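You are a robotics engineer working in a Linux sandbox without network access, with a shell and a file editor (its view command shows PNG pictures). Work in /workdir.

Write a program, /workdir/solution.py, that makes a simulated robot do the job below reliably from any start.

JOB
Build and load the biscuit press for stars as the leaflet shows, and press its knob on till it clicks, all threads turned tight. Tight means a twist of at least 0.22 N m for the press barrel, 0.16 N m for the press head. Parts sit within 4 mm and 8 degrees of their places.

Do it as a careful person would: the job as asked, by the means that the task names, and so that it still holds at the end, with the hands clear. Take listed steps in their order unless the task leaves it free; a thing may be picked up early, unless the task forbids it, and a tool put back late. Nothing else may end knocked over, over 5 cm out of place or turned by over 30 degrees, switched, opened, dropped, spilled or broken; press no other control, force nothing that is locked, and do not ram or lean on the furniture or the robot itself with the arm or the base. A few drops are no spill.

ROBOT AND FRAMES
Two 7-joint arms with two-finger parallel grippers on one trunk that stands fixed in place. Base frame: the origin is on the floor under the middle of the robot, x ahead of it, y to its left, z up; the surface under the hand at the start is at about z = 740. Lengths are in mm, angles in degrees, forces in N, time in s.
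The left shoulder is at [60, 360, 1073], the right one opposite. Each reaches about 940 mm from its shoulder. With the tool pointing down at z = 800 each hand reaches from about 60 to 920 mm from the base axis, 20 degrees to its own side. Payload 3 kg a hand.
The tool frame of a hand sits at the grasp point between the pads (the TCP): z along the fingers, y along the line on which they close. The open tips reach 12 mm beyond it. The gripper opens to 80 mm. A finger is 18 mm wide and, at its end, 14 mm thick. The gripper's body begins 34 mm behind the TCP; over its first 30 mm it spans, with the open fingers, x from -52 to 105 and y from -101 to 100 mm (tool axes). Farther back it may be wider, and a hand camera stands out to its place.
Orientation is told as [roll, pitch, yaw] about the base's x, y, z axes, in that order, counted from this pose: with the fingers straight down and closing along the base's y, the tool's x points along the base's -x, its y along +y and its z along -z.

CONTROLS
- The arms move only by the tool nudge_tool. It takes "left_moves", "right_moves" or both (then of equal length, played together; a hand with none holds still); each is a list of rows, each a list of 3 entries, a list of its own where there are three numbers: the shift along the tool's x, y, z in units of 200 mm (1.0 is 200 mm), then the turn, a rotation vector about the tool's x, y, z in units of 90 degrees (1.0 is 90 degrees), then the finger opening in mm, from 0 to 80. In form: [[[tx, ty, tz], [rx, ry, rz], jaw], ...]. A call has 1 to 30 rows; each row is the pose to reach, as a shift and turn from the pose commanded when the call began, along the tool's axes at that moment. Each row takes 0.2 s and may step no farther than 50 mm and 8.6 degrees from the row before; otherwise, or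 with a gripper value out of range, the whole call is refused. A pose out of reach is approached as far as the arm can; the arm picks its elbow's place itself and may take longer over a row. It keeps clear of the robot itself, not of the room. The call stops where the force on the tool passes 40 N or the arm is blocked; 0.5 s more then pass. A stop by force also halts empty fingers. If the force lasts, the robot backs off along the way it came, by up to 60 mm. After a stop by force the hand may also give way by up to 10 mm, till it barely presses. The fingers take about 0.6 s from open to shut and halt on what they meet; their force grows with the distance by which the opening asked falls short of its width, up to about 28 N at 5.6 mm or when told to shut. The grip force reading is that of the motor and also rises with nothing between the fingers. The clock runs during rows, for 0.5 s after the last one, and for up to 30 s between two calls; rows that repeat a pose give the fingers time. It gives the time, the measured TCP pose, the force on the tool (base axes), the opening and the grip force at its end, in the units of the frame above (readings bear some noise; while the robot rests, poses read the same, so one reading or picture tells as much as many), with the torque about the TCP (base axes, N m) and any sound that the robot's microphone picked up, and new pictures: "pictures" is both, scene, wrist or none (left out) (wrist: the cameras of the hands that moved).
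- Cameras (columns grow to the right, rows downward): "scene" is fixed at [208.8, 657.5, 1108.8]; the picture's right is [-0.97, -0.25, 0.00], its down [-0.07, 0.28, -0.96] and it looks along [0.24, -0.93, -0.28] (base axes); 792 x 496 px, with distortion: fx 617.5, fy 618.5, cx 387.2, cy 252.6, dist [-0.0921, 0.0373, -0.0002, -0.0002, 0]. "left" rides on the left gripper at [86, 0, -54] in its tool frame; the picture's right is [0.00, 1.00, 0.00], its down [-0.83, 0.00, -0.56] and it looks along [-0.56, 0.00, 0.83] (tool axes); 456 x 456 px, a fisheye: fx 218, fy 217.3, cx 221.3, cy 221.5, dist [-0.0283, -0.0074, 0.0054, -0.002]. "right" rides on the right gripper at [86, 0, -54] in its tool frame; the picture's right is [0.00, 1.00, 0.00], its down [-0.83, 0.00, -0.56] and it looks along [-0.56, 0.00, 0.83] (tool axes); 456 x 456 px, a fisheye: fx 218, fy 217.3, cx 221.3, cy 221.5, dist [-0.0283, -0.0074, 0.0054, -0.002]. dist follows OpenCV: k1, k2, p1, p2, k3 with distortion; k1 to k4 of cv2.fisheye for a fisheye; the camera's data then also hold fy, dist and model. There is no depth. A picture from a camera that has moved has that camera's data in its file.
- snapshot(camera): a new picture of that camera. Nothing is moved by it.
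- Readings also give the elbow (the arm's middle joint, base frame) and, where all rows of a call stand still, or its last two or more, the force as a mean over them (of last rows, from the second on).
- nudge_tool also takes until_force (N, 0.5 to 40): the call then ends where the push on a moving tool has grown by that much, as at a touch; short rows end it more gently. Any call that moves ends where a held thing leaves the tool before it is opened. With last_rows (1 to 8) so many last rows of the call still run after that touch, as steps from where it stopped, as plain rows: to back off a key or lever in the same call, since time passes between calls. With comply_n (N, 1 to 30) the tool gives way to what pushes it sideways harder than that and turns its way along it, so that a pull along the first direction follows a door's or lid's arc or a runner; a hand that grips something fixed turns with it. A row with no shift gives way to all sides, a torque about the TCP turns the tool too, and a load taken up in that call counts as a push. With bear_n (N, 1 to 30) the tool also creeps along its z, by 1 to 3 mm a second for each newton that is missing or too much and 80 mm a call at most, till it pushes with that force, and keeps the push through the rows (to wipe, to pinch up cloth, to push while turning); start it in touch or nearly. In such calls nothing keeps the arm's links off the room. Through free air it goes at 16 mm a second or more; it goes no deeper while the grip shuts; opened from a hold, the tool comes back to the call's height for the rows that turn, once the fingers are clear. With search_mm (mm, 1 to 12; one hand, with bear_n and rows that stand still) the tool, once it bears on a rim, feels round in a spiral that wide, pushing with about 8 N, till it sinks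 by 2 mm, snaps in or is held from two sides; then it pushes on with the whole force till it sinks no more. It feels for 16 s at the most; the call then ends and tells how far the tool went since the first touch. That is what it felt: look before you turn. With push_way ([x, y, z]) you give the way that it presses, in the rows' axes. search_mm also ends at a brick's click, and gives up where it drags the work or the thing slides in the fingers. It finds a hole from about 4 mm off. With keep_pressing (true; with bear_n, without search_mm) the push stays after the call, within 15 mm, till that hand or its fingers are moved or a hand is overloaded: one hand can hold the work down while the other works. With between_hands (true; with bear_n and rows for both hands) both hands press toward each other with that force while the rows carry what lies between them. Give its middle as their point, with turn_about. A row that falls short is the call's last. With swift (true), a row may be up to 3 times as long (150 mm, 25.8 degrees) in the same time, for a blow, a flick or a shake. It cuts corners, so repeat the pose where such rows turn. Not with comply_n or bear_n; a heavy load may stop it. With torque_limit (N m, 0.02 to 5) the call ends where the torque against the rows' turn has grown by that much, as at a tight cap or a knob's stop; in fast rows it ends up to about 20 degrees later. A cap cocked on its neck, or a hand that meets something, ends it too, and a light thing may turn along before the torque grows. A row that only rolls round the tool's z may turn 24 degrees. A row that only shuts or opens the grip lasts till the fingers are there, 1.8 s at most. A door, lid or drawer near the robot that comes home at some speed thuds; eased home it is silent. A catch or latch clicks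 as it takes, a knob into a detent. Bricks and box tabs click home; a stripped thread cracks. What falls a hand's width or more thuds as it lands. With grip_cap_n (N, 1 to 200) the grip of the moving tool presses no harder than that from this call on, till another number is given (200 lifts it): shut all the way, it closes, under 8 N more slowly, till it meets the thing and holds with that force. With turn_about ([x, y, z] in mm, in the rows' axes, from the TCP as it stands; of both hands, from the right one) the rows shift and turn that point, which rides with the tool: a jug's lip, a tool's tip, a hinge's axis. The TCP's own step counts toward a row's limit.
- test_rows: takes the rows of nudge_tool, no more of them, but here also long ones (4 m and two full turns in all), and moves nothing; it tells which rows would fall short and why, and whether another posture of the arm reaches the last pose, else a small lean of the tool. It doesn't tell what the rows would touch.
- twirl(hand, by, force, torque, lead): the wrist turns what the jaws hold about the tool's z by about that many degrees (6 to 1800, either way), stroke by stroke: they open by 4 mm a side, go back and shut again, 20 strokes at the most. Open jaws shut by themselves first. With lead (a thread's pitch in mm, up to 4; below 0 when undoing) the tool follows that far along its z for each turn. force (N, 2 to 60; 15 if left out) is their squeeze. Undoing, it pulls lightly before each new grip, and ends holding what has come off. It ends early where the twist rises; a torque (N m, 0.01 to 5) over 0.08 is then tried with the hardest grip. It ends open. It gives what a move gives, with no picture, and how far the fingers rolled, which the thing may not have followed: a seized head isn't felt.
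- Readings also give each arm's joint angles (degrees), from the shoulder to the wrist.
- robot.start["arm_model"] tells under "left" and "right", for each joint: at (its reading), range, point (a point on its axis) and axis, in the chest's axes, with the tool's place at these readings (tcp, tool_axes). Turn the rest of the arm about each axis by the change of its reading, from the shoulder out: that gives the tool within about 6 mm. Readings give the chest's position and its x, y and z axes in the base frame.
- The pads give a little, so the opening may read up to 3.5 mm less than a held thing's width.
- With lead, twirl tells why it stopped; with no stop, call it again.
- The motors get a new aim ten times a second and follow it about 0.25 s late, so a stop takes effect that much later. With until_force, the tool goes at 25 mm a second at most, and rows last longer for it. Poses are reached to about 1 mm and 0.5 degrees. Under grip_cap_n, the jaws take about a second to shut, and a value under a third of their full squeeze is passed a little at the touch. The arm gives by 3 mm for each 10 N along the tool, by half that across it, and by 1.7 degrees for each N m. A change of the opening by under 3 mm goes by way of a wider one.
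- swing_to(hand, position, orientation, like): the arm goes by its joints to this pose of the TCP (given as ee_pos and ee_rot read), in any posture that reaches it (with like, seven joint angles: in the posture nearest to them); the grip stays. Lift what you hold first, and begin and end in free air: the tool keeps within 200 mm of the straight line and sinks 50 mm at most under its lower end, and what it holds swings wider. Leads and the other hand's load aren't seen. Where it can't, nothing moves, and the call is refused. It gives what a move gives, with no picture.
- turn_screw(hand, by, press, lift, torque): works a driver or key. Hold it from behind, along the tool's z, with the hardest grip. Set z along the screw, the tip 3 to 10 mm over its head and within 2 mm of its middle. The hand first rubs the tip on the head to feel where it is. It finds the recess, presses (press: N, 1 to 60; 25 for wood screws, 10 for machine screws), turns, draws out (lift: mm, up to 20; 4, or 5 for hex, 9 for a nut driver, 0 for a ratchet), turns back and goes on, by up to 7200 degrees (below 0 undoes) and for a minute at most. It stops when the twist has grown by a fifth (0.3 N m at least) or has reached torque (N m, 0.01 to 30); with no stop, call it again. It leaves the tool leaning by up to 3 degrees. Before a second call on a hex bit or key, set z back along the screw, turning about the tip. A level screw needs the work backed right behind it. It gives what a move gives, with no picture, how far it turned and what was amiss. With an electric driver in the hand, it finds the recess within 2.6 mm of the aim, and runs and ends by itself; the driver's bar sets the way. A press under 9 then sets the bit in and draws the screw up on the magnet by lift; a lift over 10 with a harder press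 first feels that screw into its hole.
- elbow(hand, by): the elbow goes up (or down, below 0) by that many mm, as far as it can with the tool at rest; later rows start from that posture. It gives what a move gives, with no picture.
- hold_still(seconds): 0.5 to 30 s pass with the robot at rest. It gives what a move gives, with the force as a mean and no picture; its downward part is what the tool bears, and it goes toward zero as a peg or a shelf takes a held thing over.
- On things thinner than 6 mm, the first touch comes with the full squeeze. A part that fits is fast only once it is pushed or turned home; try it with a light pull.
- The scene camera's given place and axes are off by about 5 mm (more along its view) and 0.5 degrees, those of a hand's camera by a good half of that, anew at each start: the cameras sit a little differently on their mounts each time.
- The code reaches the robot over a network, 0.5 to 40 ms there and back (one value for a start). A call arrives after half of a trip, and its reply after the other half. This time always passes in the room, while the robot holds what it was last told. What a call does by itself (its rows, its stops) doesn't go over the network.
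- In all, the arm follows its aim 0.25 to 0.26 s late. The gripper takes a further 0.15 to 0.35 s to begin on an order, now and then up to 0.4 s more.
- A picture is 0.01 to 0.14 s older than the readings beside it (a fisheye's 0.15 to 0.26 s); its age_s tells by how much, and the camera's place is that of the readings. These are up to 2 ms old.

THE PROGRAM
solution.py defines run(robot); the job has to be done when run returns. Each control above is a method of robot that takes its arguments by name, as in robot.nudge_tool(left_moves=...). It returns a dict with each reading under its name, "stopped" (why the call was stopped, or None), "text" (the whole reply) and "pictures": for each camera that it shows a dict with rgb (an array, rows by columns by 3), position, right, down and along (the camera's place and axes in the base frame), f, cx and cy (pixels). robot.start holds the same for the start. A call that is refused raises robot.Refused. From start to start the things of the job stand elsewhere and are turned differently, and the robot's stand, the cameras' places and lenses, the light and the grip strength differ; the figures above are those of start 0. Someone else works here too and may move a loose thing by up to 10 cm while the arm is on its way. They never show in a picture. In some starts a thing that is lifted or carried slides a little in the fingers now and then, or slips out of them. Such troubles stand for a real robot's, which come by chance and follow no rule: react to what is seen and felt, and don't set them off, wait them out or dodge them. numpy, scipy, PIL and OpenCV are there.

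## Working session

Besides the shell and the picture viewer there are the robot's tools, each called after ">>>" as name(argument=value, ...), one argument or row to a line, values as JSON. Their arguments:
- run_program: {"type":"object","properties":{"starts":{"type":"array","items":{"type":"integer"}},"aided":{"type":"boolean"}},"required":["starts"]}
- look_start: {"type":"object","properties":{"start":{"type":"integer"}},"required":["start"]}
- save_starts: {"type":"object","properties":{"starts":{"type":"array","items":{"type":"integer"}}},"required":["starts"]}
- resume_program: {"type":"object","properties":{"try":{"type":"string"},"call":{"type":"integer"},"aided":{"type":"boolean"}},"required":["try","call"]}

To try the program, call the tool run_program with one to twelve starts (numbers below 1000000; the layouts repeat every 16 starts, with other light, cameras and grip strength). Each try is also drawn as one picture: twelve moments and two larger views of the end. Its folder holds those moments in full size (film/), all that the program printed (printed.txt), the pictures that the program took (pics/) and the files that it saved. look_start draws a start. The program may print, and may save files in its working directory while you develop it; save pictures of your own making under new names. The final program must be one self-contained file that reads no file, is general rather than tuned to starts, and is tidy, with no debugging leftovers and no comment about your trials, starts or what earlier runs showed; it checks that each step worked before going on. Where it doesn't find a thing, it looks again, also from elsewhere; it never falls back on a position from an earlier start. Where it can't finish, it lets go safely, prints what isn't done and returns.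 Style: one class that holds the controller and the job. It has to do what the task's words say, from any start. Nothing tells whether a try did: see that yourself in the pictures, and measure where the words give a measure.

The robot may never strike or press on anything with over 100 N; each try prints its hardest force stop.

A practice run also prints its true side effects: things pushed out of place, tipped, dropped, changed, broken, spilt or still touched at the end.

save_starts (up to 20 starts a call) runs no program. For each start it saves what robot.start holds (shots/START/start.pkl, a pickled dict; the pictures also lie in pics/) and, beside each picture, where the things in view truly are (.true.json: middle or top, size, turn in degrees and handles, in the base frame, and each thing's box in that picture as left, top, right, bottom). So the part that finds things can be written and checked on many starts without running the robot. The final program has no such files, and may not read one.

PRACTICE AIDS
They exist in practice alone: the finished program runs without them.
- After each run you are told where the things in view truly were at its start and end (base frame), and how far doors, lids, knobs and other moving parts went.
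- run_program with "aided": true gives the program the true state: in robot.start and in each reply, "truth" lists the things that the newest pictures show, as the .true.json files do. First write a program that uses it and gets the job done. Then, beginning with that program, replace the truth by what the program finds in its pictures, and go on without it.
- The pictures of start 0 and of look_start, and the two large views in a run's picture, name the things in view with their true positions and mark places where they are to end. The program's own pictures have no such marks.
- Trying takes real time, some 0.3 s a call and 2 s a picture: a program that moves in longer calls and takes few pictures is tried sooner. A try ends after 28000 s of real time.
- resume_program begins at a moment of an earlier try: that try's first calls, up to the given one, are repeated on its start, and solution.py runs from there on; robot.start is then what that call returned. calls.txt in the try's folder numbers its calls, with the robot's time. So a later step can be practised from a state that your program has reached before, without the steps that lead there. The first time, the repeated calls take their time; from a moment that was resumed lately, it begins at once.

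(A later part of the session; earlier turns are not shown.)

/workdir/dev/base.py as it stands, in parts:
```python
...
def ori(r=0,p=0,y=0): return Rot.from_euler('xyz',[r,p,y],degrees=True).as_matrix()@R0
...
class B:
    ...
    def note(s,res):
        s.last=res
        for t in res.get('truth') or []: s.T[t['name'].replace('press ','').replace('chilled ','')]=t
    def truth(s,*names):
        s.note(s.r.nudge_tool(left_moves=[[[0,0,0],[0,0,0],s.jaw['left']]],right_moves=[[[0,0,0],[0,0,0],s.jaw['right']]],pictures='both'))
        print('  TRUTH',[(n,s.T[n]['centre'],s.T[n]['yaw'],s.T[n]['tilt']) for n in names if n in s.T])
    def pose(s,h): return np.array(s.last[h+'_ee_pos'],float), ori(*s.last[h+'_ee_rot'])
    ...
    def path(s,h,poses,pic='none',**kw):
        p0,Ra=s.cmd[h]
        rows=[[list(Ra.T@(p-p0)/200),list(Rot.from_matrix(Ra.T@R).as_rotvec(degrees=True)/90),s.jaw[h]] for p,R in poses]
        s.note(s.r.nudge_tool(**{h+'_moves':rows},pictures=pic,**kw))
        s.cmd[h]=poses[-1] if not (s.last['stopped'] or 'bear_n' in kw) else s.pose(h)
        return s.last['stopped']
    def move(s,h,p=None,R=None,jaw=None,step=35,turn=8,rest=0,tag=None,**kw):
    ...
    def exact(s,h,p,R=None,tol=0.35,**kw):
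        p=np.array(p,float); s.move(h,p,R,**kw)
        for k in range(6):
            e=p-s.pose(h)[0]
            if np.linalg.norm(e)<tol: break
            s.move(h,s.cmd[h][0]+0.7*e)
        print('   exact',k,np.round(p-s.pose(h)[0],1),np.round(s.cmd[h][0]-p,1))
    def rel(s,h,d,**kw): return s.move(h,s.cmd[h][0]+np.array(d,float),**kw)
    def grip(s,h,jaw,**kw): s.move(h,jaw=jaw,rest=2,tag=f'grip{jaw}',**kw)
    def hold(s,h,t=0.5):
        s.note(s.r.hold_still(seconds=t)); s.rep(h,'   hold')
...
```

```bash
cd /workdir; cat $(ls -d runs/* | tail -1)/printed.txt | head -14 | cut -c1-430
```

```text
turn90 68.5 [559.8, -14.1, 854.5] [0.0, 0.1, -89.7] F [-1.6, -2.1, 13.4] M [-0.04, 0.11, 0.0] w 48.9 28.0 
   exact 5 [-0.4  0.5  0. ] [0.9 0.3 7.1]
turn180 88.7 [561.6, -12.5, 847.9] [0.3, 0.1, -90.1] F [-2.6, -0.3, 20.0] M [-0.11, -0.01, 0.0] w 49.0 27.8 
  TRUTH [('barrel', [562.0, -12.0, 813.0], -54.0, 0), ('nose ring', [562.0, -12.0, 752.0], -142.0, 0)]
   exact 5 [ 0.   0.2 -0.6] [ 1.4  2.2 11.2]
turn180 109.1 [562.8, -10.4, 848.9] [0.1, 0.1, -90.0] F [-2.8, 1.3, 19.5] M [-0.1, 0.02, 0.02] w 49.1 28.3 
  TRUTH [('barrel', [563.0, -11.0, 811.0], 125.0, 0), ('nose ring', [563.0, -11.0, 752.0], -146.0, 0)]
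   exact 5 [ 0.3  0.3 -0.4] [ 1.3  2.6 11.1]
turn180 128.8 [563.5, -8.6, 848.8] [-0.1, 0.1, -89.9] F [-4.0, -0.1, 18.2] M [-0.1, -0.04, -0.02] w 48.9 27.6 
  TRUTH [('barrel', [563.0, -8.0, 810.0], -55.0, 0), ('nose ring', [563.0, -8.0, 752.0], -151.0, 0)]
   exact 3 [-0.5 -0.1  0.1] [0.7 1.7 9.7]
turn20 144.1 [564.9, -6.4, 849.4] [0.0, 0.1, 69.8] F [-5.72, -3.81, 27.6] M [0.07, 0.16, 0.02] w 48.8 28.3 
  TRUTH [('barrel', [565.0, -7.0, 810.0], -76.0, 1), ('nose ring', [564.0, -8.0, 752.0], -151.0, 1)]
turn20 147.5 [565.2, -6.5, 849.1] [-0.1, -0.2, 49.7] F [-5.89, -3.74, 27.57] M [-0.04, 0.09, 0.03] w 48.8 27.9 
```

```bash
cd /workdir; tail -2 runs/007_start0/calls.txt; cat > dev/e3.py <<'EOF'
def run(robot):
    b=B(robot); h='right'; C=lambda n:np.array(b.T[n]['centre'])
    b.rel(h,[0,0,10]); b.move(h,jaw=70,rest=2); b.rel(h,[0,0,120]); b.move(h,[500,-50,1000],ori(0,0,0)); b.truth('barrel','nose ring')
    ax=C('barrel')
    for n in ('green dough','pink dough'):
        d=C(n); y=0
        if n=='pink dough': y=90
        b.move(h,[d[0],d[1],930],ori(0,0,y),jaw=60)
        if n=='pink dough': b.move(h,R=ori(0,0,0))
        b.exact(h,[d[0],d[1],778],step=20,tol=0.6); b.grip(h,0); b.rel(h,[0,0,150],step=20); b.hold(h,2)
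        b.move(h,[ax[0],ax[1],930],ori(0,0,0)); b.exact(h,[ax[0],ax[1],908],tol=0.6); 
        b.rel(h,[0,0,-29],step=1.5,until_force=3,tag='down'); b.truth(n,'barrel'); b.grip(h,56); b.rel(h,[0,0,50]); b.truth(n,'barrel'); ax=C('barrel')
    d=C('piston')
    b.move(h,[d[0],d[1],930],jaw=40); b.exact(h,[d[0],d[1],826],step=20,tol=0.6); b.grip(h,0); b.rel(h,[0,0,150],step=20); b.hold(h,2)
    b.move(h,[ax[0],ax[1],976]); b.exact(h,[ax[0],ax[1],948],tol=0.6); b.truth('piston','barrel')
    b.rel(h,[0,0,-45],step=1.5,until_force=3,tag='down'); b.truth('piston','barrel'); b.grip(h,40); b.rel(h,[0,0,60]); b.truth('piston','barrel')
    b.move(h,[450,-300,1000])
    S=robot.start['pictures']['scene']; p=S['position']+S['along']*380; p[2]=1000
    v=p-S['position']; a=np.degrees(np.arctan2(v[1],v[0]))
    for y in (a+90,a+180):
        b.move('left',p,ori(0,0,y),jaw=50,rest=3,pic='scene',tag='pose')
EOF
cat dev/base.py dev/e3.py > solution.py
```

```text
117 170.6 s nudge_tool
118 171.3 s nudge_tool
```

>>> resume_program(
  try="runs/007_start0",
  call=118,
  aided=true,
)

```text
start 0: the program ran to its end; ended at 285 s after 80 calls; force stops 6, the hardest at 52 N; side effects: none; picture: runs/008_start0/film.png
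truly, at the start (base frame, mm): nose ring middle [560.0, -15.0, 752.0], turned -135.0 degrees; star disc middle [389.0, 113.0, 761.0], turned 89.0 degrees; chilled green dough middle [353.0, -66.0, 760.0], turned -157.0 degrees; chilled pink dough middle [566.0, -98.0, 760.0], turned 84.0 degrees; press piston middle [427.0, -403.0, 798.0], turned -54.0 degrees; press barrel middle [628.0, -392.0, 795.0], turned -143.0 degrees; press head middle [441.0, -196.0, 753.0], turned -172.0 degrees; press knob middle [601.0, -174.0, 755.0], turned -96.0 degrees; parts board middle [480.0, -335.0, 745.0], turned -90.0 degrees; bar disc middle [569.0, 111.0, 761.0], turned 89.0 degrees; cross disc middle [479.0, 112.0, 761.0], turned 89.0 degrees; press leaflet middle [775.0, -92.0, 873.0], turned -91.0 degrees; disc board middle [480.0, 154.0, 749.0], turned -91.0 degrees
truly, at the end (base frame, mm): nose ring middle [571.0, -2.0, 752.0], turned 161.0 degrees; chilled green dough middle [573.0, -2.0, 774.0], turned -149.0 degrees; chilled pink dough middle [566.0, -98.0, 760.0], turned 84.0 degrees; press piston middle [570.0, -3.0, 842.0], turned -57.0 degrees; press barrel middle [571.0, -2.0, 809.0], turned 146.0 degrees; press head middle [441.0, -196.0, 753.0], turned -172.0 degrees; press knob middle [601.0, -174.0, 755.0], turned -96.0 degrees; parts board middle [480.0, -335.0, 745.0], turned -90.0 degrees; disc board middle [480.0, 154.0, 749.0], turned -91.0 degrees; cross disc middle [479.0, 112.0, 761.0], turned 89.0 degrees; bar disc middle [569.0, 111.0, 761.0], turned 89.0 degrees; press leaflet middle [775.0, -92.0, 873.0], turned -91.0 degrees
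] F [-0.1, 0.2, -0.3] M [-0.09, -0.03, -0.01] w 60.0 0.0 stopped in row 1 (right hand): the force on the tool passed its limit at 48 N (the readings are from after the stop); the commanded pose is now the measured one
STOP 219.0 [576.4, -94.3, 815.4] [12.1, -4.7, 1.2] F [0.5, -0.4, 1.0] M [-0.02, 0.02, -0.01] w 60.0 0.0 stopped in row 1 (right hand): the force on the tool passed its limit at 42 N (the readings are from after the stop); the commanded pose is now the measured one
STOP 220.0 [573.7, -93.1, 809.8] [15.9, -5.4, 0.8] F [0.7, 1.3, -0.7] M [-0.01, 0.04, 0.0] w 60.0 0.0 stopped in row 1 (right hand): the force on the tool passed its limit at 40 N (the readings are from after the stop); the commanded pose is now the measured one
   exact 5 [ -9.2  -0.3 -28.6] [2.3 1.5 9.5]
grip0 222.6 [575.0, -97.3, 806.1] [18.3, -6.4, 0.4] F [0.09, -0.02, 26.7] M [1.78, 0.3, -0.03] w 0.0 21.7 
   hold 227.2 [568.7, -97.0, 940.4] [15.2, -5.8, 0.8] F [-0.01, 0.02, 0.04] M [-0.02, -0.01, 0.01] w 0.0 21.8 
   exact 5 [-0.6  0.2 -0.6] [-1.1  1.2  0.5]
down 237.8 [566.0, -6.6, 879.1] [-0.8, -0.1, 0.0] F [0.1, -0.4, 0.7] M [0.02, -0.01, 0.02] w 0.0 22.0 
  TRUTH [('pink dough', [566.0, -98.0, 760.0], 84.0, 0), ('barrel', [571.0, -2.0, 809.0], 146.0, 0)]
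grip56 240.2 [566.1, -6.5, 879.4] [-0.8, -0.1, 0.0] F [0.25, 0.0, 0.06] M [-0.03, -0.01, -0.03] w 56.5 0.1 
  TRUTH [('pink dough', [566.0, -98.0, 760.0], 84.0, 0), ('barrel', [571.0, -2.0, 809.0], 146.0, 0)]
   exact 5 [ 0.9 -0.8  0. ] [-0.7  2.2 -2.8]
grip0 252.4 [426.1, -402.2, 826.0] [-0.8, -0.1, 0.0] F [-0.24, -0.21, 0.07] M [-0.02, -0.01, -0.01] w 11.0 28.1 
   hold 257.0 [428.1, -402.8, 976.1] [-0.8, -0.1, 0.0] F [0.14, 0.01, -0.6] M [0.01, 0.0, -0.01] w 11.0 27.7 
   exact 4 [ 0.1 -0.4 -0.4] [ 0.4  2.  -0.6]
  TRUTH [('piston', [572.0, -2.0, 921.0], -53.0, 1), ('barrel', [571.0, -2.0, 809.0], 146.0, 0)]
down 270.9 [572.0, -1.5, 901.6] [-0.8, 0.0, 0.0] F [-0.8, -0.4, -0.6] M [-0.01, 0.02, 0.0] w 11.0 27.6 
  TRUTH [('piston', [573.0, -2.0, 874.0], -53.0, 1), ('barrel', [571.0, -2.0, 809.0], 146.0, 0)]
grip40 273.3 [572.0, -1.5, 901.7] [-0.8, 0.0, 0.0] F [-0.18, -0.09, -0.28] M [-0.02, 0.0, 0.04] w 40.0 0.1 
  TRUTH [('piston', [570.0, -3.0, 842.0], -57.0, 0), ('barrel', [571.0, -2.0, 809.0], 146.0, 0)]
pose 281.1 [299.9, 304.1, 1000.7] [-0.1, 0.0, 14.8] F [0.06, -0.63, -0.31] M [0.02, -0.05, 0.0] w 49.9 0.1 
pose 284.6 [301.9, 304.2, 998.8] [-0.2, -0.1, 104.6] F [-0.09, 0.1, 0.17] M [0.02, -0.01, -0.03] w 49.9 0.1
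```

```bash
cd /workdir; cat $(ls -d runs/* | tail -1)/printed.txt | grep -v exact | head -14 | cut -c1-330; ls $(ls -d runs/* | tail -1)/pics | tail -8
```

```text
  TRUTH [('barrel', [567.0, -6.0, 809.0], 144.0, 0), ('nose ring', [567.0, -6.0, 752.0], 159.0, 0)]
grip0 187.9 [353.3, -65.7, 777.9] [-0.4, 0.4, -0.3] F [-0.18, 0.02, -0.15] M [-0.02, 0.05, -0.01] w 40.1 28.0 
   hold 192.5 [355.0, -63.1, 928.0] [-0.4, 0.4, -0.3] F [-0.02, -0.01, -0.62] M [0.01, -0.01, -0.03] w 40.1 27.7 
down 203.8 [566.5, -6.6, 878.8] [-0.4, 0.4, -0.3] F [0.0, -0.5, -0.2] M [0.02, 0.01, -0.01] w 40.1 27.8 
  TRUTH [('green dough', [565.0, -7.0, 862.0], -156.0, 6), ('barrel', [565.0, -6.0, 809.0], 144.0, 1)]
grip56 206.1 [566.6, -6.5, 879.0] [-0.4, 0.4, -0.3] F [0.05, 0.0, 0.07] M [0.01, -0.01, -0.01] w 56.1 0.1 heard: thud
  TRUTH [('green dough', [564.0, -8.0, 774.0], -151.0, 0), ('barrel', [566.0, -7.0, 809.0], 144.0, 0)]
STOP 215.2 [561.8, -101.1, 830.7] [-0.5, 0.4, -0.2] F [-1.0, -0.4, 2.8] M [0.18, -0.06, 0.01] w 60.0 0.1 stopped in row 6 (right hand): the force on the tool passed its limit at 40 N (the readings are from after the stop); the commanded pose is now the measured one
STOP 216.2 [568.1, -95.7, 825.7] [3.8, -1.1, 0.6] F [0.7, 0.1, 0.8] M [-0.04, 0.06, -0.02] w 60.0 0.0 stopped in row 2 (right hand): the force on the tool passed its limit at 49 N (the readings are from after the stop); the commanded pose is now the measured one
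STOP 217.1 [572.3, -94.6, 822.3] [6.3, -2.5, 1.1] F [0.2, -0.3, 4.3] M [0.26, 0.03, 0.02] w 60.0 0.0 stopped in row 1 (right hand): the force on the tool passed its limit at 52 N (the readings are from after the stop); the commanded pose is now the measured one
STOP 218.0 [573.6, -91.9, 818.6] [9.6, -3.3, 1.3] F [-0.1, 0.2, -0.3] M [-0.09, -0.03, -0.01] w 60.0 0.0 stopped in row 1 (right hand): the force on the tool passed its limit at 48 N (the readings are from after the stop); the commanded pose is now the measured one
STOP 219.0 [576.4, -94.3, 815.4] [12.1, -4.7, 1.2] F [0.5, -0.4, 1.0] M [-0.02, 0.02, -0.01] w 60.0 0.0 stopped in row 1 (right hand): the force on the tool passed its limit at 42 N (the readings are from after the stop); the commanded pose is now the measured one
STOP 220.0 [573.7, -93.1, 809.8] [15.9, -5.4, 0.8] F [0.7, 1.3, -0.7] M [-0.01, 0.04, 0.0] w 60.0 0.0 stopped in row 1 (right hand): the force on the tool passed its limit at 40 N (the readings are from after the stop); the commanded pose is now the measured one
grip0 222.6 [575.0, -97.3, 806.1] [18.3, -6.4, 0.4] F [0.09, -0.02, 26.7] M [1.78, 0.3, -0.03] w 0.0 21.7 
228_right.json
228_right.png
228_scene.json
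228_scene.png
230_scene.json
230_scene.png
231_scene.json
231_scene.png
```

```bash
cd /workdir; cat > dev/cam.py <<'EOF'
import numpy as np, json, cv2
from PIL import Image
from scipy.spatial.transform import Rotation as Rot
R0=np.diag([-1.,1,-1])
def ori(r=0,p=0,y=0): return Rot.from_euler('xyz',[r,p,y],degrees=True).as_matrix()@R0
def load(stem):
    c=json.load(open(stem+'.json')); c['rgb']=np.array(Image.open(stem+'.png').convert('RGB'))
    for k in ('position','right','down','along'): c[k]=np.array(c[k],float)
    return c
def proj(c,P):
    Q=(np.asarray(P,float)-c['position'])@np.array([c['right'],c['down'],c['along']]).T
    d=c['dist']
    if c['model']=='fisheye':
        r=np.hypot(Q[...,0],Q[...,1]); t=np.arctan2(r,Q[...,2]); s=t*(1+d[0]*t**2+d[1]*t**4+d[2]*t**6+d[3]*t**8)/np.maximum(r,1e-9)
        x,y=Q[...,0]*s,Q[...,1]*s
    else:
        x,y=Q[...,0]/Q[...,2],Q[...,1]/Q[...,2]; r2=x*x+y*y; s=1+d[0]*r2+d[1]*r2*r2; x,y=x*s,y*s
    return np.stack([c['f']*x+c['cx'],c['fy']*y+c['cy']],-1)
EOF
python3 - <<'EOF'
import sys; sys.path.insert(0,'dev')
from cam import *
outs=[]
for n,p,r,ax in ((230,[299.9,304.1,1000.7],[-0.1,0,14.8],0),(231,[301.9,304.2,998.8],[-0.2,-0.1,104.6],1)):
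    c=load(f'runs/008_start0/pics/{n}_scene'); R=ori(*r)
    u,z=np.meshgrid(np.arange(-130,130,1/3),np.arange(-200,30,1/3))
    P=np.zeros(u.shape+(3,)); P[...,ax]=u; P[...,2]=z
    q=proj(c,P@R.T+p).astype('float32')
    im=cv2.remap(c['rgb'],q[...,0],q[...,1],cv2.INTER_CUBIC); im=np.clip(im*1.5,0,255).astype('uint8')
    for k in range(-120,130,20):
        cv2.line(im,((k+130)*3,0),((k+130)*3,999),(255,255,0),1); cv2.putText(im,str(k),((k+130)*3+2,12),0,0.4,(255,0,0))
    for k in range(-200,30,20):
        cv2.line(im,(0,(k+200)*3),(999,(k+200)*3),(255,255,0),1); cv2.putText(im,str(k),(2,(k+200)*3-2),0,0.4,(255,0,0))
    outs.append(im)
Image.fromarray(np.hstack(outs)).save('tmp/a.png')
EOF
```

```text
(no output)
```

View /workdir/tmp/a.png

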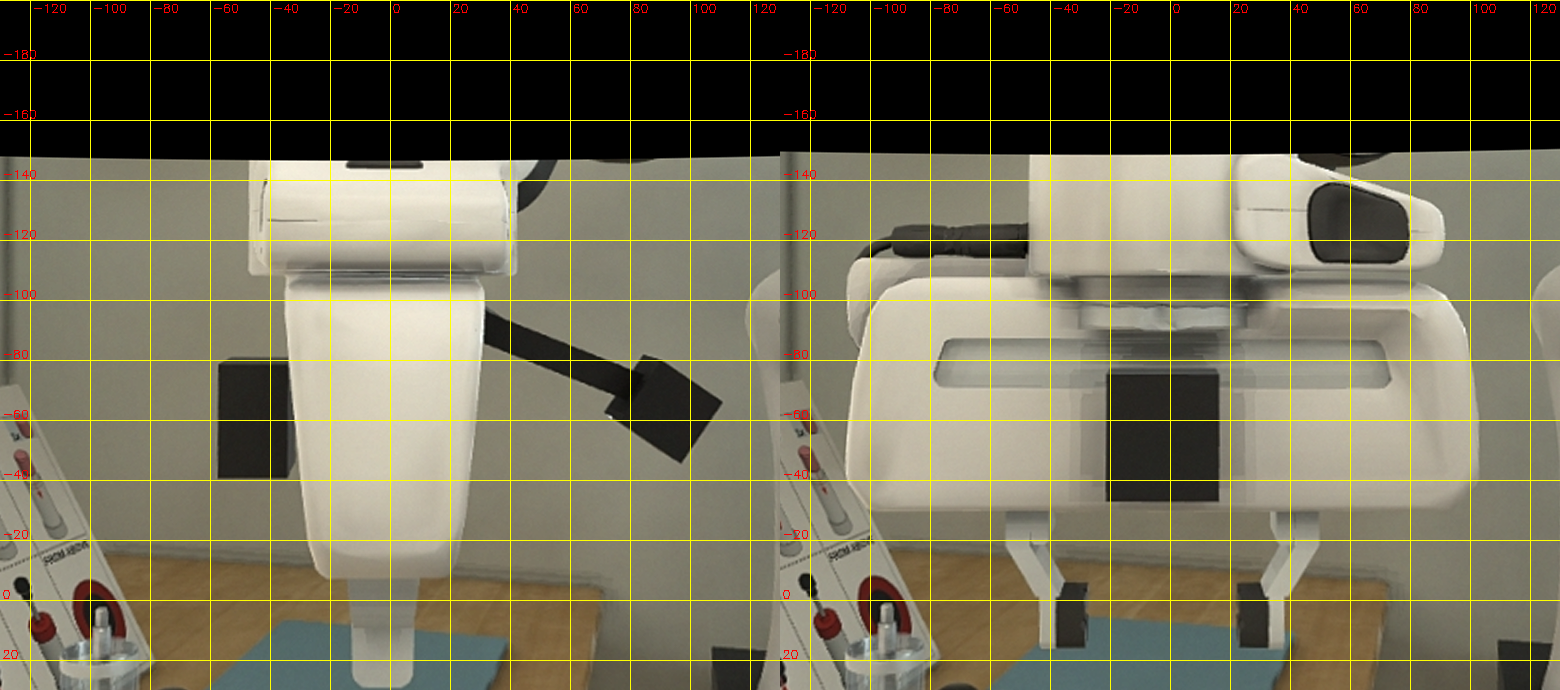

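```bash
cd /workdir; python3 - <<'EOF'
s=open('dev/base.py').read()
s=s.replace("""            if np.linalg.norm(e)<tol: break
            s.move(h,s.cmd[h][0]+0.7*e)
        print('   exact',k,np.round(p-s.pose(h)[0],1),np.round(s.cmd[h][0]-p,1))""","""            w=Rot.from_matrix(R@s.pose(h)[1].T).as_rotvec()
            if np.linalg.norm(e)<tol and np.linalg.norm(w)<0.005: break
            if s.move(h,s.cmd[h][0]+0.7*e,Rot.from_rotvec(w*0.9).as_matrix()@s.cmd[h][1]): raise SystemExit""")
s=s.replace("p=np.array(p,float); s.move(h,p,R,**kw)","p=np.array(p,float); R=s.cmd[h][1] if R is None else R\n        if s.move(h,p,R,**kw): raise SystemExit")
s+='''    def test(s,h,poses):
        p0,Ra=s.cmd[h]
        rows=[[list(Ra.T@(np.array(p)-p0)/200),list(Rot.from_matrix(Ra.T@R).as_rotvec(degrees=True)/90),s.jaw[h]] for p,R in poses]
        return s.r.test_rows(**{h+'_moves':rows})['text']
'''
open('dev/base.py','w').write(s)
EOF
cat > dev/e3.py <<'EOF'
def run(robot):
    b=B(robot); h='right'; C=lambda n:np.array(b.T[n]['centre']); V=ori()
    b.rel(h,[0,0,10]); b.move(h,jaw=70,rest=2); b.rel(h,[0,0,120]); b.exact(h,[500,-50,1000],V,tol=2); b.truth('barrel','nose ring')
    ax=C('barrel')
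    for n in ('green dough','pink dough'):
        d=C(n); y=0
        if n=='pink dough': y=90
        b.move(h,[d[0],d[1],930],ori(0,0,y),jaw=60)
        b.exact(h,[d[0],d[1],780],step=20,tol=0.6); b.grip(h,0); b.rel(h,[0,0,150],step=20)
        b.move(h,[ax[0],ax[1],930],V); b.exact(h,[ax[0],ax[1],908],V,tol=0.6); 
        b.rel(h,[0,0,-29],step=1.5,until_force=3,tag='down'); b.truth(n,'barrel'); b.grip(h,56); b.rel(h,[0,0,50]); b.truth(n,'barrel'); ax=C('barrel')
    d=C('piston')
    b.move(h,[d[0],d[1],930],jaw=40); b.exact(h,[d[0],d[1],826],V,step=20,tol=0.6); b.grip(h,0); b.rel(h,[0,0,150],step=20)
    b.move(h,[ax[0],ax[1],976]); b.exact(h,[ax[0],ax[1],948],V,tol=0.6); b.truth('piston','barrel')
    b.rel(h,[0,0,-45],step=1.5,until_force=3,tag='down'); b.truth('piston','barrel'); b.grip(h,40); b.rel(h,[0,0,60]); b.truth('piston','barrel')
    b.move(h,[450,-300,1000]); b.move('left',[450,400,1000])
    for P in ([450,-100],[450,0],[450,100],[550,-100],[550,0],[550,100],[650,-100],[650,0],[650,100]):
      for phi,z in ((50,860),(85,820)):
        out=[]
        for sg in (1,-1):
            A=[90+sg*10*k for k in range(16)]
            t=b.test(h,[(P+[z],ori(0,0,60))]+[(P+[z],ori(0,-phi,a)) for a in A])
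            import re
            m=re.search(r'short: row (\d+)',t)
            out.append('all' if not m else f"{A[max(0,int(m.group(1))-2)]} "+t[t.find('('):][:60])
        print(P,phi,out)
EOF
cat dev/base.py dev/e3.py > solution.py
```

```text
(no output)
```

>>> resume_program(
  try="runs/007_start0",
  call=118,
  aided=true,
)

```text
start 0: the program ran to its end; ended at 268 s after 116 calls; force stops 0; side effects: none; picture: runs/009_start0/film.png
truly, at the start (base frame, mm): nose ring middle [560.0, -15.0, 752.0], turned -135.0 degrees; star disc middle [389.0, 113.0, 761.0], turned 89.0 degrees; chilled green dough middle [353.0, -66.0, 760.0], turned -157.0 degrees; chilled pink dough middle [566.0, -98.0, 760.0], turned 84.0 degrees; press piston middle [427.0, -403.0, 798.0], turned -54.0 degrees; press barrel middle [628.0, -392.0, 795.0], turned -143.0 degrees; press head middle [441.0, -196.0, 753.0], turned -172.0 degrees; press knob middle [601.0, -174.0, 755.0], turned -96.0 degrees; parts board middle [480.0, -335.0, 745.0], turned -90.0 degrees; bar disc middle [569.0, 111.0, 761.0], turned 89.0 degrees; cross disc middle [479.0, 112.0, 761.0], turned 89.0 degrees; press leaflet middle [775.0, -92.0, 873.0], turned -91.0 degrees; disc board middle [480.0, 154.0, 749.0], turned -91.0 degrees
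truly, at the end (base frame, mm): nose ring middle [566.0, -6.0, 752.0], turned 159.0 degrees; chilled green dough middle [567.0, -7.0, 774.0], turned -155.0 degrees; chilled pink dough middle [568.0, -5.0, 814.0], turned -13.0 degrees; press piston middle [588.0, -10.0, 885.0], turned -44.0 degrees; press barrel middle [566.0, -6.0, 809.0], turned 144.0 degrees; press head middle [441.0, -196.0, 753.0], turned -172.0 degrees; press knob middle [601.0, -174.0, 755.0], turned -96.0 degrees; parts board middle [480.0, -335.0, 745.0], turned -90.0 degrees; disc board middle [480.0, 154.0, 749.0], turned -91.0 degrees; cross disc middle [479.0, 112.0, 761.0], turned 89.0 degrees; bar disc middle [569.0, 111.0, 761.0], turned 89.0 degrees; folded blue t-shirt middle [642.0, 671.0, 771.0], turned -89.0 degrees; folded navy t-shirt middle [645.0, 675.0, 750.0], turned -91.0 degrees; press leaflet middle [775.0, -92.0, 873.0], turned -91.0 degrees
 (row 11: joint 2, 7 at its end (1 is at the shoulder); short', '-40 (row 15: joint 5, 6 at its end (1 is at the shoulder); short']
[450, -100] 85 ['180 (row 11: joint 2, 7 at its end (1 is at the shoulder); short', '20 (row 9: joint 5, 7 at its end (1 is at the shoulder); short ']
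[450, 0] 50 ['180 (row 11: joint 2, 7 at its end (1 is at the shoulder); short', '-30 (row 14: joint 5, 6 at its end (1 is at the shoulder); short']
[450, 0] 85 ['180 (row 11: joint 2, 7 at its end (1 is at the shoulder); short', '30 (row 8: joint 5, 7 at its end (1 is at the shoulder); short ']
[450, 100] 50 ['180 (row 11: the arm would meet the other arm; short by 0.0 mm a', '-10 (row 12: joint 5, 6 at its end (1 is at the shoulder); short']
[450, 100] 85 ['180 (row 11: the arm is stretched; short by 1.0 mm and 95.0 degr', '40 (row 7: joint 5, 7 at its end (1 is at the shoulder); short ']
[550, -100] 50 ['180 (row 11: joint 2, 7 at its end (1 is at the shoulder); short', '-40 (row 15: joint 5, 6 at its end (1 is at the shoulder); short']
[550, -100] 85 ['180 (row 11: joint 7 at its end (1 is at the shoulder); short by', '20 (row 9: joint 5, 7 at its end (1 is at the shoulder); short ']
[550, 0] 50 ['180 (row 11: joint 2, 7 at its end (1 is at the shoulder); short', '-40 (row 15: joint 2, 7 at its end (1 is at the shoulder); short']
[550, 0] 85 ['170 (row 10: joint 2 at its end (1 is at the shoulder); short by', '30 (row 8: joint 5, 7 at its end (1 is at the shoulder); short ']
[550, 100] 50 ['180 (row 11: joint 7 at its end (1 is at the shoulder); short by', 'all']
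[550, 100] 85 ['160 (row 9: joint 2 at its end (1 is at the shoulder); short by ', '40 (row 7: joint 5, 7 at its end (1 is at the shoulder); short ']
[650, -100] 50 ['180 (row 11: joint 2, 7 at its end (1 is at the shoulder); short', '-60 (row 17: joint 2, 7 at its end (1 is at the shoulder); short']
[650, -100] 85 ['150 (row 8: joint 2 at its end (1 is at the shoulder); short by ', '20 (row 9: joint 5, 7 at its end (1 is at the shoulder); short ']
[650, 0] 50 ['160 (row 9: the arm is stretched; short by 0.0 mm and 3.0 degree', 'all']
[650, 0] 85 ['140 (row 7: joint 2 at its end (1 is at the shoulder); short by ', '30 (row 8: joint 5, 7 at its end (1 is at the shoulder); short ']
[650, 100] 50 ['150 (row 8: the arm is stretched; short by 3.0 mm and 7.0 degree', 'all']
[650, 100] 85 ['130 (row 6: joint 2 at its end (1 is at the shoulder); short by ', '30 (row 8: joint 5, 7 at its end (1 is at the shoulder); short ']
```

```bash
cd /workdir; cat $(ls -d runs/* | tail -1)/printed.txt | head -22 | cut -c1-230; tail -1 $(ls -d runs/* | tail -1)/calls.txt; grep -n -m1 test_rows $(ls -d runs/* | tail -1)/calls.txt
```

```text
  TRUTH [('barrel', [567.0, -6.0, 809.0], 144.0, 0), ('nose ring', [567.0, -6.0, 752.0], 159.0, 0)]
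grip0 190.3 [353.1, -65.4, 780.4] [-0.3, 0.0, 0.3] F [-0.08, -0.03, 0.19] M [-0.01, -0.03, -0.01] w 39.8 27.5 
down 203.7 [566.5, -7.7, 878.3] [-0.3, 0.2, 0.3] F [0.2, 1.0, 0.1] M [0.01, 0.02, 0.0] w 39.8 27.4 
  TRUTH [('green dough', [567.0, -8.0, 858.0], -157.0, 0), ('barrel', [567.0, -6.0, 809.0], 144.0, 0)]
grip56 206.0 [566.5, -7.6, 878.0] [-0.3, 0.2, 0.3] F [-0.02, -0.04, -0.19] M [-0.01, -0.01, 0.02] w 56.0 0.1 
  TRUTH [('green dough', [567.0, -6.0, 774.0], -157.0, 0), ('barrel', [567.0, -6.0, 809.0], 144.0, 0)]
grip0 218.3 [566.6, -98.0, 780.5] [0.3, 0.1, 90.1] F [-0.15, 0.06, 0.19] M [0.01, 0.02, 0.02] w 39.9 28.0 
down 233.1 [566.7, -6.5, 878.0] [-0.1, 0.1, 0.1] F [0.5, 0.3, -0.6] M [-0.03, -0.04, -0.02] w 39.9 28.3 
  TRUTH [('pink dough', [565.0, -7.0, 858.0], -6.0, 6), ('barrel', [566.0, -6.0, 809.0], 144.0, 1)]
grip56 235.3 [566.9, -7.5, 878.4] [-0.1, 0.1, 0.1] F [0.1, 0.13, -0.41] M [0.01, 0.0, 0.02] w 55.6 0.0 
  TRUTH [('pink dough', [568.0, -5.0, 814.0], -13.0, 0), ('barrel', [566.0, -6.0, 809.0], 144.0, 0)]
grip0 247.6 [427.3, -402.9, 826.8] [-0.3, 0.1, -0.2] F [0.08, -0.03, 0.36] M [0.0, -0.02, 0.02] w 10.9 28.1 
  TRUTH [('piston', [565.0, -6.0, 922.0], -52.0, 4), ('barrel', [566.0, -6.0, 809.0], 144.0, 0)]
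down 260.5 [566.2, -4.5, 938.2] [0.2, 0.1, -0.3] F [-0.3, -0.7, -0.9] M [0.03, 0.0, -0.01] w 10.9 28.1 stopped in row 8 (right hand): the force on the tool changed by as much as was asked; the commanded pose now lies on the row's 
  TRUTH [('piston', [565.0, -5.0, 912.0], -52.0, 4), ('barrel', [566.0, -6.0, 809.0], 144.0, 0)]
grip40 262.7 [566.5, -5.4, 938.4] [0.2, 0.1, -0.3] F [0.1, 0.19, 0.14] M [0.02, 0.01, -0.03] w 39.9 0.0 
  TRUTH [('piston', [588.0, -10.0, 885.0], -44.0, 34), ('barrel', [566.0, -6.0, 809.0], 144.0, 0)]
[450, -100] 50 ['180 (row 11: joint 2, 7 at its end (1 is at the shoulder); short', '-40 (row 15: joint 5, 6 at its end (1 is at the shoulder); short']
[450, -100] 85 ['180 (row 11: joint 2, 7 at its end (1 is at the shoulder); short', '20 (row 9: joint 5, 7 at its end (1 is at the shoulder); short ']
[450, 0] 50 ['180 (row 11: joint 2, 7 at its end (1 is at the shoulder); short', '-30 (row 14: joint 5, 6 at its end (1 is at the shoulder); short']
[450, 0] 85 ['180 (row 11: joint 2, 7 at its end (1 is at the shoulder); short', '30 (row 8: joint 5, 7 at its end (1 is at the shoulder); short ']
[450, 100] 50 ['180 (row 11: the arm would meet the other arm; short by 0.0 mm a', '-10 (row 12: joint 5, 6 at its end (1 is at the shoulder); short']
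234 268.0 s test_rows
199:199 267.8 s test_rows
```

```bash
cd /workdir; cat > dev/e4.py <<'EOF'
def run(robot):
    b=B(robot); h='right'; C=lambda n:np.array(b.T[n]['centre']); V=ori()
    b.move('left',[450,450,1030])
    out=[]
    def state(n,tag):
        b.note(robot.snapshot(camera=h)); b.note(robot.hold_still(seconds=0.5))
        p,R=b.pose(h); out.append(f"{tag}{np.round(R.T@(C(n)-p)).astype(int).tolist()}t{b.T[n]['tilt']}w{b.last[h+'_width']}".replace(' ',''))
    for n,dz,jaw in (('piston',28,40),('barrel',40,70)):
        if b.T[n]['tilt']: continue
        d=C(n); out.clear()
        b.move(h,[d[0],d[1],950],V,jaw=jaw); b.exact(h,d+[0,0,dz],V,step=20,tol=1); b.move(h,jaw=0,rest=3); state(n,'g')
        b.rel(h,[0,0,130],step=20); state(n,'up')
        for k in range(2):
            b.rel(h,[-60,100,0],step=15); state(n,'slow')
            b.rel(h,[60,-100,0],step=45); state(n,'fast')
        b.note(robot.hold_still(seconds=10)); state(n,'wait')
        b.move(h,R=ori(0,0,60)); state(n,'turn'); b.move(h,R=V)
        print(n,b.last[h+'_grasp_force'],' '.join(out))
        b.move(h,d+[0,0,dz+10],step=20); b.rel(h,[0,0,-14],step=1.5,until_force=3); b.move(h,jaw=jaw,rest=2); b.rel(h,[0,0,100])
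EOF
cat dev/base.py dev/e4.py > solution.py
```

```text
(no output)
```

>>> run_program(
  starts=[0,16,32,48],
  aided=true,
)

```text
start 0: the program ran to its end; ended at 93 s after 64 calls; force stops 0; side effects: none; picture: runs/010_start0/film.png
truly, at the start (base frame, mm): nose ring middle [560.0, -15.0, 752.0], turned -135.0 degrees; star disc middle [389.0, 113.0, 761.0], turned 89.0 degrees; chilled green dough middle [353.0, -66.0, 760.0], turned -157.0 degrees; chilled pink dough middle [566.0, -98.0, 760.0], turned 84.0 degrees; press piston middle [427.0, -403.0, 798.0], turned -54.0 degrees; press barrel middle [628.0, -392.0, 795.0], turned -143.0 degrees; press head middle [441.0, -196.0, 753.0], turned -172.0 degrees; press knob middle [601.0, -174.0, 755.0], turned -96.0 degrees; parts board middle [480.0, -335.0, 745.0], turned -90.0 degrees; bar disc middle [569.0, 111.0, 761.0], turned 89.0 degrees; cross disc middle [479.0, 112.0, 761.0], turned 89.0 degrees; press leaflet middle [775.0, -92.0, 873.0], turned -91.0 degrees; disc board middle [480.0, 154.0, 749.0], turned -91.0 degrees
truly, at the end (base frame, mm): nose ring middle [560.0, -15.0, 752.0], turned -135.0 degrees; star disc middle [389.0, 113.0, 761.0], turned 89.0 degrees; chilled green dough middle [353.0, -66.0, 760.0], turned -157.0 degrees; chilled pink dough middle [566.0, -98.0, 760.0], turned 84.0 degrees; press piston middle [428.0, -405.0, 798.0], turned -53.0 degrees; press barrel middle [628.0, -392.0, 795.0], turned -143.0 degrees; press head middle [441.0, -196.0, 753.0], turned -172.0 degrees; press knob middle [601.0, -174.0, 755.0], turned -96.0 degrees; parts board middle [480.0, -335.0, 745.0], turned -90.0 degrees; press leaflet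 middle [775.0, -92.0, 873.0], turned -91.0 degrees; folded blue t-shirt middle [642.0, 671.0, 771.0], turned -89.0 degrees; folded navy t-shirt middle [645.0, 675.0, 750.0], turned -91.0 degrees; disc board middle [480.0, 154.0, 749.0], turned -91.0 degrees; cross disc middle [479.0, 112.0, 761.0], turned 89.0 degrees; bar disc middle [569.0, 111.0, 761.0], turned 89.0 degrees
piston 28.6 g[-1,-1,27]t0w10.9 up[-1,0,26]t0w10.9 slow[-1,0,27]t0w10.9 fast[-1,0,27]t0w10.9 slow[0,-1,27]t0w10.9 fast[0,0,27]t0w10.9 wait[0,0,27]t0w10.9 turn[0,0,27]t0w10.9
STOP 43.3 [427.2, -404.5, 825.7] [0.0, 0.0, 0.3] F [0.2, -0.1, -0.9] M [0.01, 0.0, 0.03] w 10.9 27.5 stopped in row 9 (right hand): the force on the tool changed by as much as was asked; the commanded pose now lies on the row's line, as far along as the tool got
barrel 28.1 g[-1,0,41]t0w49.0 up[-1,0,41]t0w49.0 slow[-1,0,40]t0w49.0 fast[-1,0,40]t0w49.0 slow[-1,0,40]t0w49.0 fast[-1,0,40]t0w49.0 wait[-1,0,40]t0w49.0 turn[-1,0,40]t0w49.0
STOP 89.4 [626.9, -390.9, 835.7] [0.0, 0.0, -0.1] F [-0.1, -0.1, -0.1] M [0.0, 0.0, -0.02] w 49.0 27.8 stopped in row 9 (right hand): the force on the tool changed by as much as was asked; the commanded pose now lies on the row's line, as far along as the tool got

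start 16: the program ran to its end; ended at 91 s after 64 calls; force stops 0; side effects: none; picture: runs/010_start16/film.png
truly, at the start (base frame, mm): nose ring middle [560.0, -15.0, 752.0], turned -135.0 degrees; star disc middle [389.0, 113.0, 761.0], turned 89.0 degrees; chilled green dough middle [353.0, -66.0, 760.0], turned -157.0 degrees; chilled pink dough middle [566.0, -98.0, 760.0], turned 84.0 degrees; press piston middle [427.0, -403.0, 798.0], turned -54.0 degrees; press barrel middle [628.0, -392.0, 795.0], turned -143.0 degrees; press head middle [441.0, -196.0, 753.0], turned -172.0 degrees; press knob middle [601.0, -174.0, 755.0], turned -96.0 degrees; parts board middle [480.0, -335.0, 745.0], turned -90.0 degrees; bar disc middle [569.0, 111.0, 761.0], turned 89.0 degrees; cross disc middle [479.0, 112.0, 761.0], turned 89.0 degrees; disc board middle [480.0, 154.0, 749.0], turned -91.0 degrees; press leaflet middle [775.0, -92.0, 873.0], turned -91.0 degrees
truly, at the end (base frame, mm): nose ring middle [560.0, -15.0, 752.0], turned -135.0 degrees; star disc middle [389.0, 113.0, 761.0], turned 89.0 degrees; chilled green dough middle [353.0, -66.0, 760.0], turned -157.0 degrees; chilled pink dough middle [566.0, -98.0, 760.0], turned 84.0 degrees; press piston middle [427.0, -402.0, 798.0], turned -53.0 degrees; press barrel middle [628.0, -392.0, 795.0], turned -144.0 degrees; press head middle [441.0, -196.0, 753.0], turned -172.0 degrees; press knob middle [601.0, -174.0, 755.0], turned -96.0 degrees; parts board middle [480.0, -335.0, 745.0], turned -90.0 degrees; press leaflet middle [775.0, -92.0, 873.0], turned -91.0 degrees; folded blue t-shirt middle [642.0, 671.0, 771.0], turned -89.0 degrees; folded navy t-shirt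 middle [645.0, 675.0, 750.0], turned -91.0 degrees; disc board middle [480.0, 154.0, 749.0], turned -91.0 degrees; cross disc middle [479.0, 112.0, 761.0], turned 89.0 degrees; bar disc middle [569.0, 111.0, 761.0], turned 89.0 degrees
piston 33.8 g[0,0,28]t0w10.8 up[0,0,28]t0w10.8 slow[0,0,27]t0w10.8 fast[0,0,27]t0w10.8 slow[0,0,27]t0w10.8 fast[0,0,27]t0w10.8 wait[0,0,27]t0w10.8 turn[0,0,27]t0w10.8
STOP 42.8 [427.2, -402.7, 825.8] [0.1, 0.0, 0.2] F [0.5, 0.7, -0.8] M [0.01, -0.01, 0.01] w 10.8 34.1 stopped in row 9 (right hand): the force on the tool changed by as much as was asked; the commanded pose now lies on the row's line, as far along as the tool got
barrel 33.7 g[0,0,40]t0w49.0 up[0,0,40]t0w49.0 slow[-1,0,40]t0w49.0 fast[0,0,40]t0w49.0 slow[0,0,40]t0w49.0 fast[0,0,41]t0w49.0 wait[0,0,41]t0w49.0 turn[0,0,40]t0w49.0
STOP 88.4 [628.0, -392.7, 835.1] [-0.1, 0.0, -0.3] F [0.6, 0.0, -0.9] M [-0.03, 0.02, -0.03] w 49.0 34.1 stopped in row 10 (right hand): the force on the tool changed by as much as was asked; the commanded pose now lies on the row's line, as far along as the tool got

start 32: the program ran to its end; ended at 92 s after 64 calls; force stops 0; side effects: none; picture: runs/010_start32/film.png
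truly, at the start (base frame, mm): nose ring middle [560.0, -15.0, 752.0], turned -135.0 degrees; star disc middle [389.0, 113.0, 761.0], turned 89.0 degrees; chilled green dough middle [353.0, -66.0, 760.0], turned -157.0 degrees; chilled pink dough middle [566.0, -98.0, 760.0], turned 84.0 degrees; press piston middle [427.0, -403.0, 798.0], turned -54.0 degrees; press barrel middle [628.0, -392.0, 795.0], turned -143.0 degrees; press head middle [441.0, -196.0, 753.0], turned -172.0 degrees; press knob middle [601.0, -174.0, 755.0], turned -96.0 degrees; bar disc middle [569.0, 111.0, 761.0], turned 89.0 degrees; cross disc middle [479.0, 112.0, 761.0], turned 89.0 degrees; disc board middle [480.0, 154.0, 749.0], turned -91.0 degrees; parts board middle [480.0, -335.0, 745.0], turned -90.0 degrees; press leaflet middle [775.0, -92.0, 873.0], turned -91.0 degrees
truly, at the end (base frame, mm): nose ring middle [560.0, -15.0, 752.0], turned -135.0 degrees; star disc middle [389.0, 113.0, 761.0], turned 89.0 degrees; chilled green dough middle [353.0, -66.0, 760.0], turned -157.0 degrees; chilled pink dough middle [566.0, -98.0, 760.0], turned 84.0 degrees; press piston middle [427.0, -403.0, 798.0], turned -53.0 degrees; press barrel middle [628.0, -392.0, 795.0], turned -143.0 degrees; press head middle [441.0, -196.0, 753.0], turned -172.0 degrees; press knob middle [601.0, -174.0, 755.0], turned -96.0 degrees; parts board middle [480.0, -335.0, 745.0], turned -90.0 degrees; press leaflet middle [775.0, -92.0, 873.0], turned -91.0 degrees; folded blue t-shirt middle [642.0, 671.0, 771.0], turned -89.0 degrees; folded navy t-shirt middle [645.0, 675.0, 750.0], turned -91.0 degrees; disc board middle [480.0, 154.0, 749.0], turned -91.0 degrees; cross disc middle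 [479.0, 112.0, 761.0], turned 89.0 degrees; bar disc middle [569.0, 111.0, 761.0], turned 89.0 degrees
piston 22.8 g[0,0,27]t0w11.1 up[0,0,27]t0w11.1 slow[0,0,28]t0w11.1 fast[-1,-1,27]t0w11.1 slow[0,0,27]t0w11.1 fast[0,0,28]t0w11.1 wait[0,0,28]t0w11.1 turn[0,0,28]t0w11.1
STOP 44.1 [427.0, -403.2, 825.9] [0.0, 0.0, 0.3] F [-0.3, 0.2, 0.7] M [0.0, 0.0, 0.01] w 11.1 22.2 stopped in row 9 (right hand): the force on the tool changed by as much as was asked; the commanded pose now lies on the row's line, as far along as the tool got
barrel 23.0 g[0,0,40]t0w49.2 up[-1,0,40]t0w49.2 slow[0,1,40]t0w49.2 fast[-1,0,39]t0w49.2 slow[0,0,40]t0w49.2 fast[0,0,40]t0w49.2 wait[0,0,40]t0w49.2 turn[0,0,40]t0w49.2
STOP 89.0 [628.0, -392.8, 834.9] [0.1, 0.0, -0.1] F [1.1, -0.5, -0.1] M [-0.01, -0.02, 0.02] w 49.2 23.1 stopped in row 10 (right hand): the force on the tool changed by as much as was asked; the commanded pose now lies on the row's line, as far along as the tool got

start 48: the program ran to its end; ended at 89 s after 63 calls; force stops 0; side effects: none; picture: runs/010_start48/film.png
truly, at the start (base frame, mm): nose ring middle [560.0, -15.0, 752.0], turned -135.0 degrees; star disc middle [389.0, 113.0, 761.0], turned 89.0 degrees; chilled green dough middle [353.0, -66.0, 760.0], turned -157.0 degrees; chilled pink dough middle [566.0, -98.0, 760.0], turned 84.0 degrees; press piston middle [427.0, -403.0, 798.0], turned -54.0 degrees; press barrel middle [628.0, -392.0, 795.0], turned -143.0 degrees; press head middle [441.0, -196.0, 753.0], turned -172.0 degrees; press knob middle [601.0, -174.0, 755.0], turned -96.0 degrees; parts board middle [480.0, -335.0, 745.0], turned -90.0 degrees; bar disc middle [569.0, 111.0, 761.0], turned 89.0 degrees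; press leaflet middle [775.0, -92.0, 873.0], turned -91.0 degrees; cross disc middle [479.0, 112.0, 761.0], turned 89.0 degrees; disc board middle [480.0, 154.0, 749.0], turned -91.0 degrees
truly, at the end (base frame, mm): nose ring middle [560.0, -15.0, 752.0], turned -135.0 degrees; star disc middle [389.0, 113.0, 761.0], turned 89.0 degrees; chilled green dough middle [353.0, -66.0, 760.0], turned -157.0 degrees; chilled pink dough middle [566.0, -98.0, 760.0], turned 84.0 degrees; press piston middle [427.0, -404.0, 798.0], turned -53.0 degrees; press barrel middle [629.0, -391.0, 795.0], turned -144.0 degrees; press head middle [441.0, -196.0, 753.0], turned -172.0 degrees; press knob middle [601.0, -174.0, 755.0], turned -96.0 degrees; parts board middle [480.0, -335.0, 745.0], turned -90.0 degrees; press leaflet middle [775.0, -92.0, 873.0], turned -91.0 degrees; folded blue t-shirt middle [642.0, 671.0, 771.0], turned -89.0 degrees; folded navy t-shirt middle [645.0, 675.0, 750.0], turned -91.0 degrees; disc board middle [480.0, 154.0, 749.0], turned -91.0 degrees; cross disc middle [479.0, 112.0, 761.0], turned 89.0 degrees; bar disc middle [569.0, 111.0, 761.0], turned 89.0 degrees
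piston 24.0 g[0,0,26]t0w11.0 up[-1,0,26]t0w11.0 slow[0,0,27]t0w11.0 fast[-1,0,27]t0w11.0 slow[0,0,27]t0w11.0 fast[0,-1,27]t0w11.0 wait[0,-1,27]t0w11.0 turn[-1,0,26]t0w11.0
STOP 43.1 [426.7, -403.8, 825.2] [0.1, 0.0, 0.1] F [0.1, 0.5, -0.5] M [-0.02, 0.0, 0.0] w 11.0 23.9 stopped in row 9 (right hand): the force on the tool changed by as much as was asked; the commanded pose now lies on the row's line, as far along as the tool got
barrel 23.9 g[0,1,40]t0w49.1 up[-1,0,40]t0w49.1 slow[-1,0,40]t0w49.1 fast[0,0,40]t0w49.1 slow[-1,0,40]t0w49.1 fast[0,1,40]t0w49.1 wait[0,1,40]t0w49.1 turn[0,0,40]t0w49.1
STOP 86.3 [628.4, -391.5, 835.2] [0.0, 0.0, -0.2] F [-1.0, 0.0, 1.5] M [-0.03, -0.02, -0.01] w 49.1 24.2 stopped in row 9 (right hand): the force on the tool changed by as much as was asked; the commanded pose now lies on the row's line, as far along as the tool got
```

```bash
cd /workdir; awk '$2>254 && $2<263' runs/009_start0/calls.txt; cat > dev/e5.py <<'EOF'
def run(robot):
    b=B(robot); h='right'; C=lambda n:np.array(b.T[n]['centre']); V=ori()
    b.truth('piston','barrel'); ax=C('barrel')
    b.exact(h,[ax[0]-1,ax[1],948],ori(0,-4,0)); b.truth('piston','barrel')
    b.rel(h,[0,0,-45],step=1.5,until_force=3,tag='down'); b.truth('piston','barrel'); b.grip(h,40); b.rel(h,[0,0,60]); b.truth('piston','barrel')
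    b.move(h,[450,-200,980],V); b.move('left',[500,300,980]); b.truth('barrel','head'); ax=C('barrel')
    L='left'
    b.move(L,[ax[0],250,950],ori(0,0,-90)); b.move(L,[ax[0],150,900],ori(0,-88,-90),turn=6); b.exact(L,[ax[0],60,815],ori(0,-88,-90),step=15,tol=1)
    b.exact(L,[ax[0],ax[1]+2,815],step=10); b.grip(L,0); print(b.last['left_joint angles'],b.last['left_elbow'])
    d=C('head'); R=ori(0,-48,0)
    b.move(h,[d[0],d[1],850],R,jaw=76); b.exact(h,[d[0]-2,d[1],775],R,tol=1); b.exact(h,[d[0]-2,d[1],756.5],R,step=3); b.grip(h,0)
    b.rel(h,[0,0,220],step=20); b.truth('head'); print(b.pose(h)[0])
    R=ori(0,-48,120); b.exact(h,[ax[0],ax[1],960],R,tol=1); b.truth('head','piston','barrel'); print(b.pose(h)[0])
    e=C('piston')-C('head'); b.exact(h,b.pose(h)[0]+[e[0],e[1],-5],R); b.truth('head','piston','barrel')
    b.rel(h,[0,0,-100],step=1.5,until_force=4,tag='down'); b.truth('head','piston','barrel')
EOF
cat dev/base.py dev/e5.py > solution.py
```

```text
186 254.7 s nudge_tool
187 255.6 s nudge_tool
188 256.3 s nudge_tool
189 257.0 s nudge_tool
190 257.7 s nudge_tool
191 258.4 s nudge_tool
192 260.5 s nudge_tool
193 261.2 s nudge_tool
194 262.7 s nudge_tool
```

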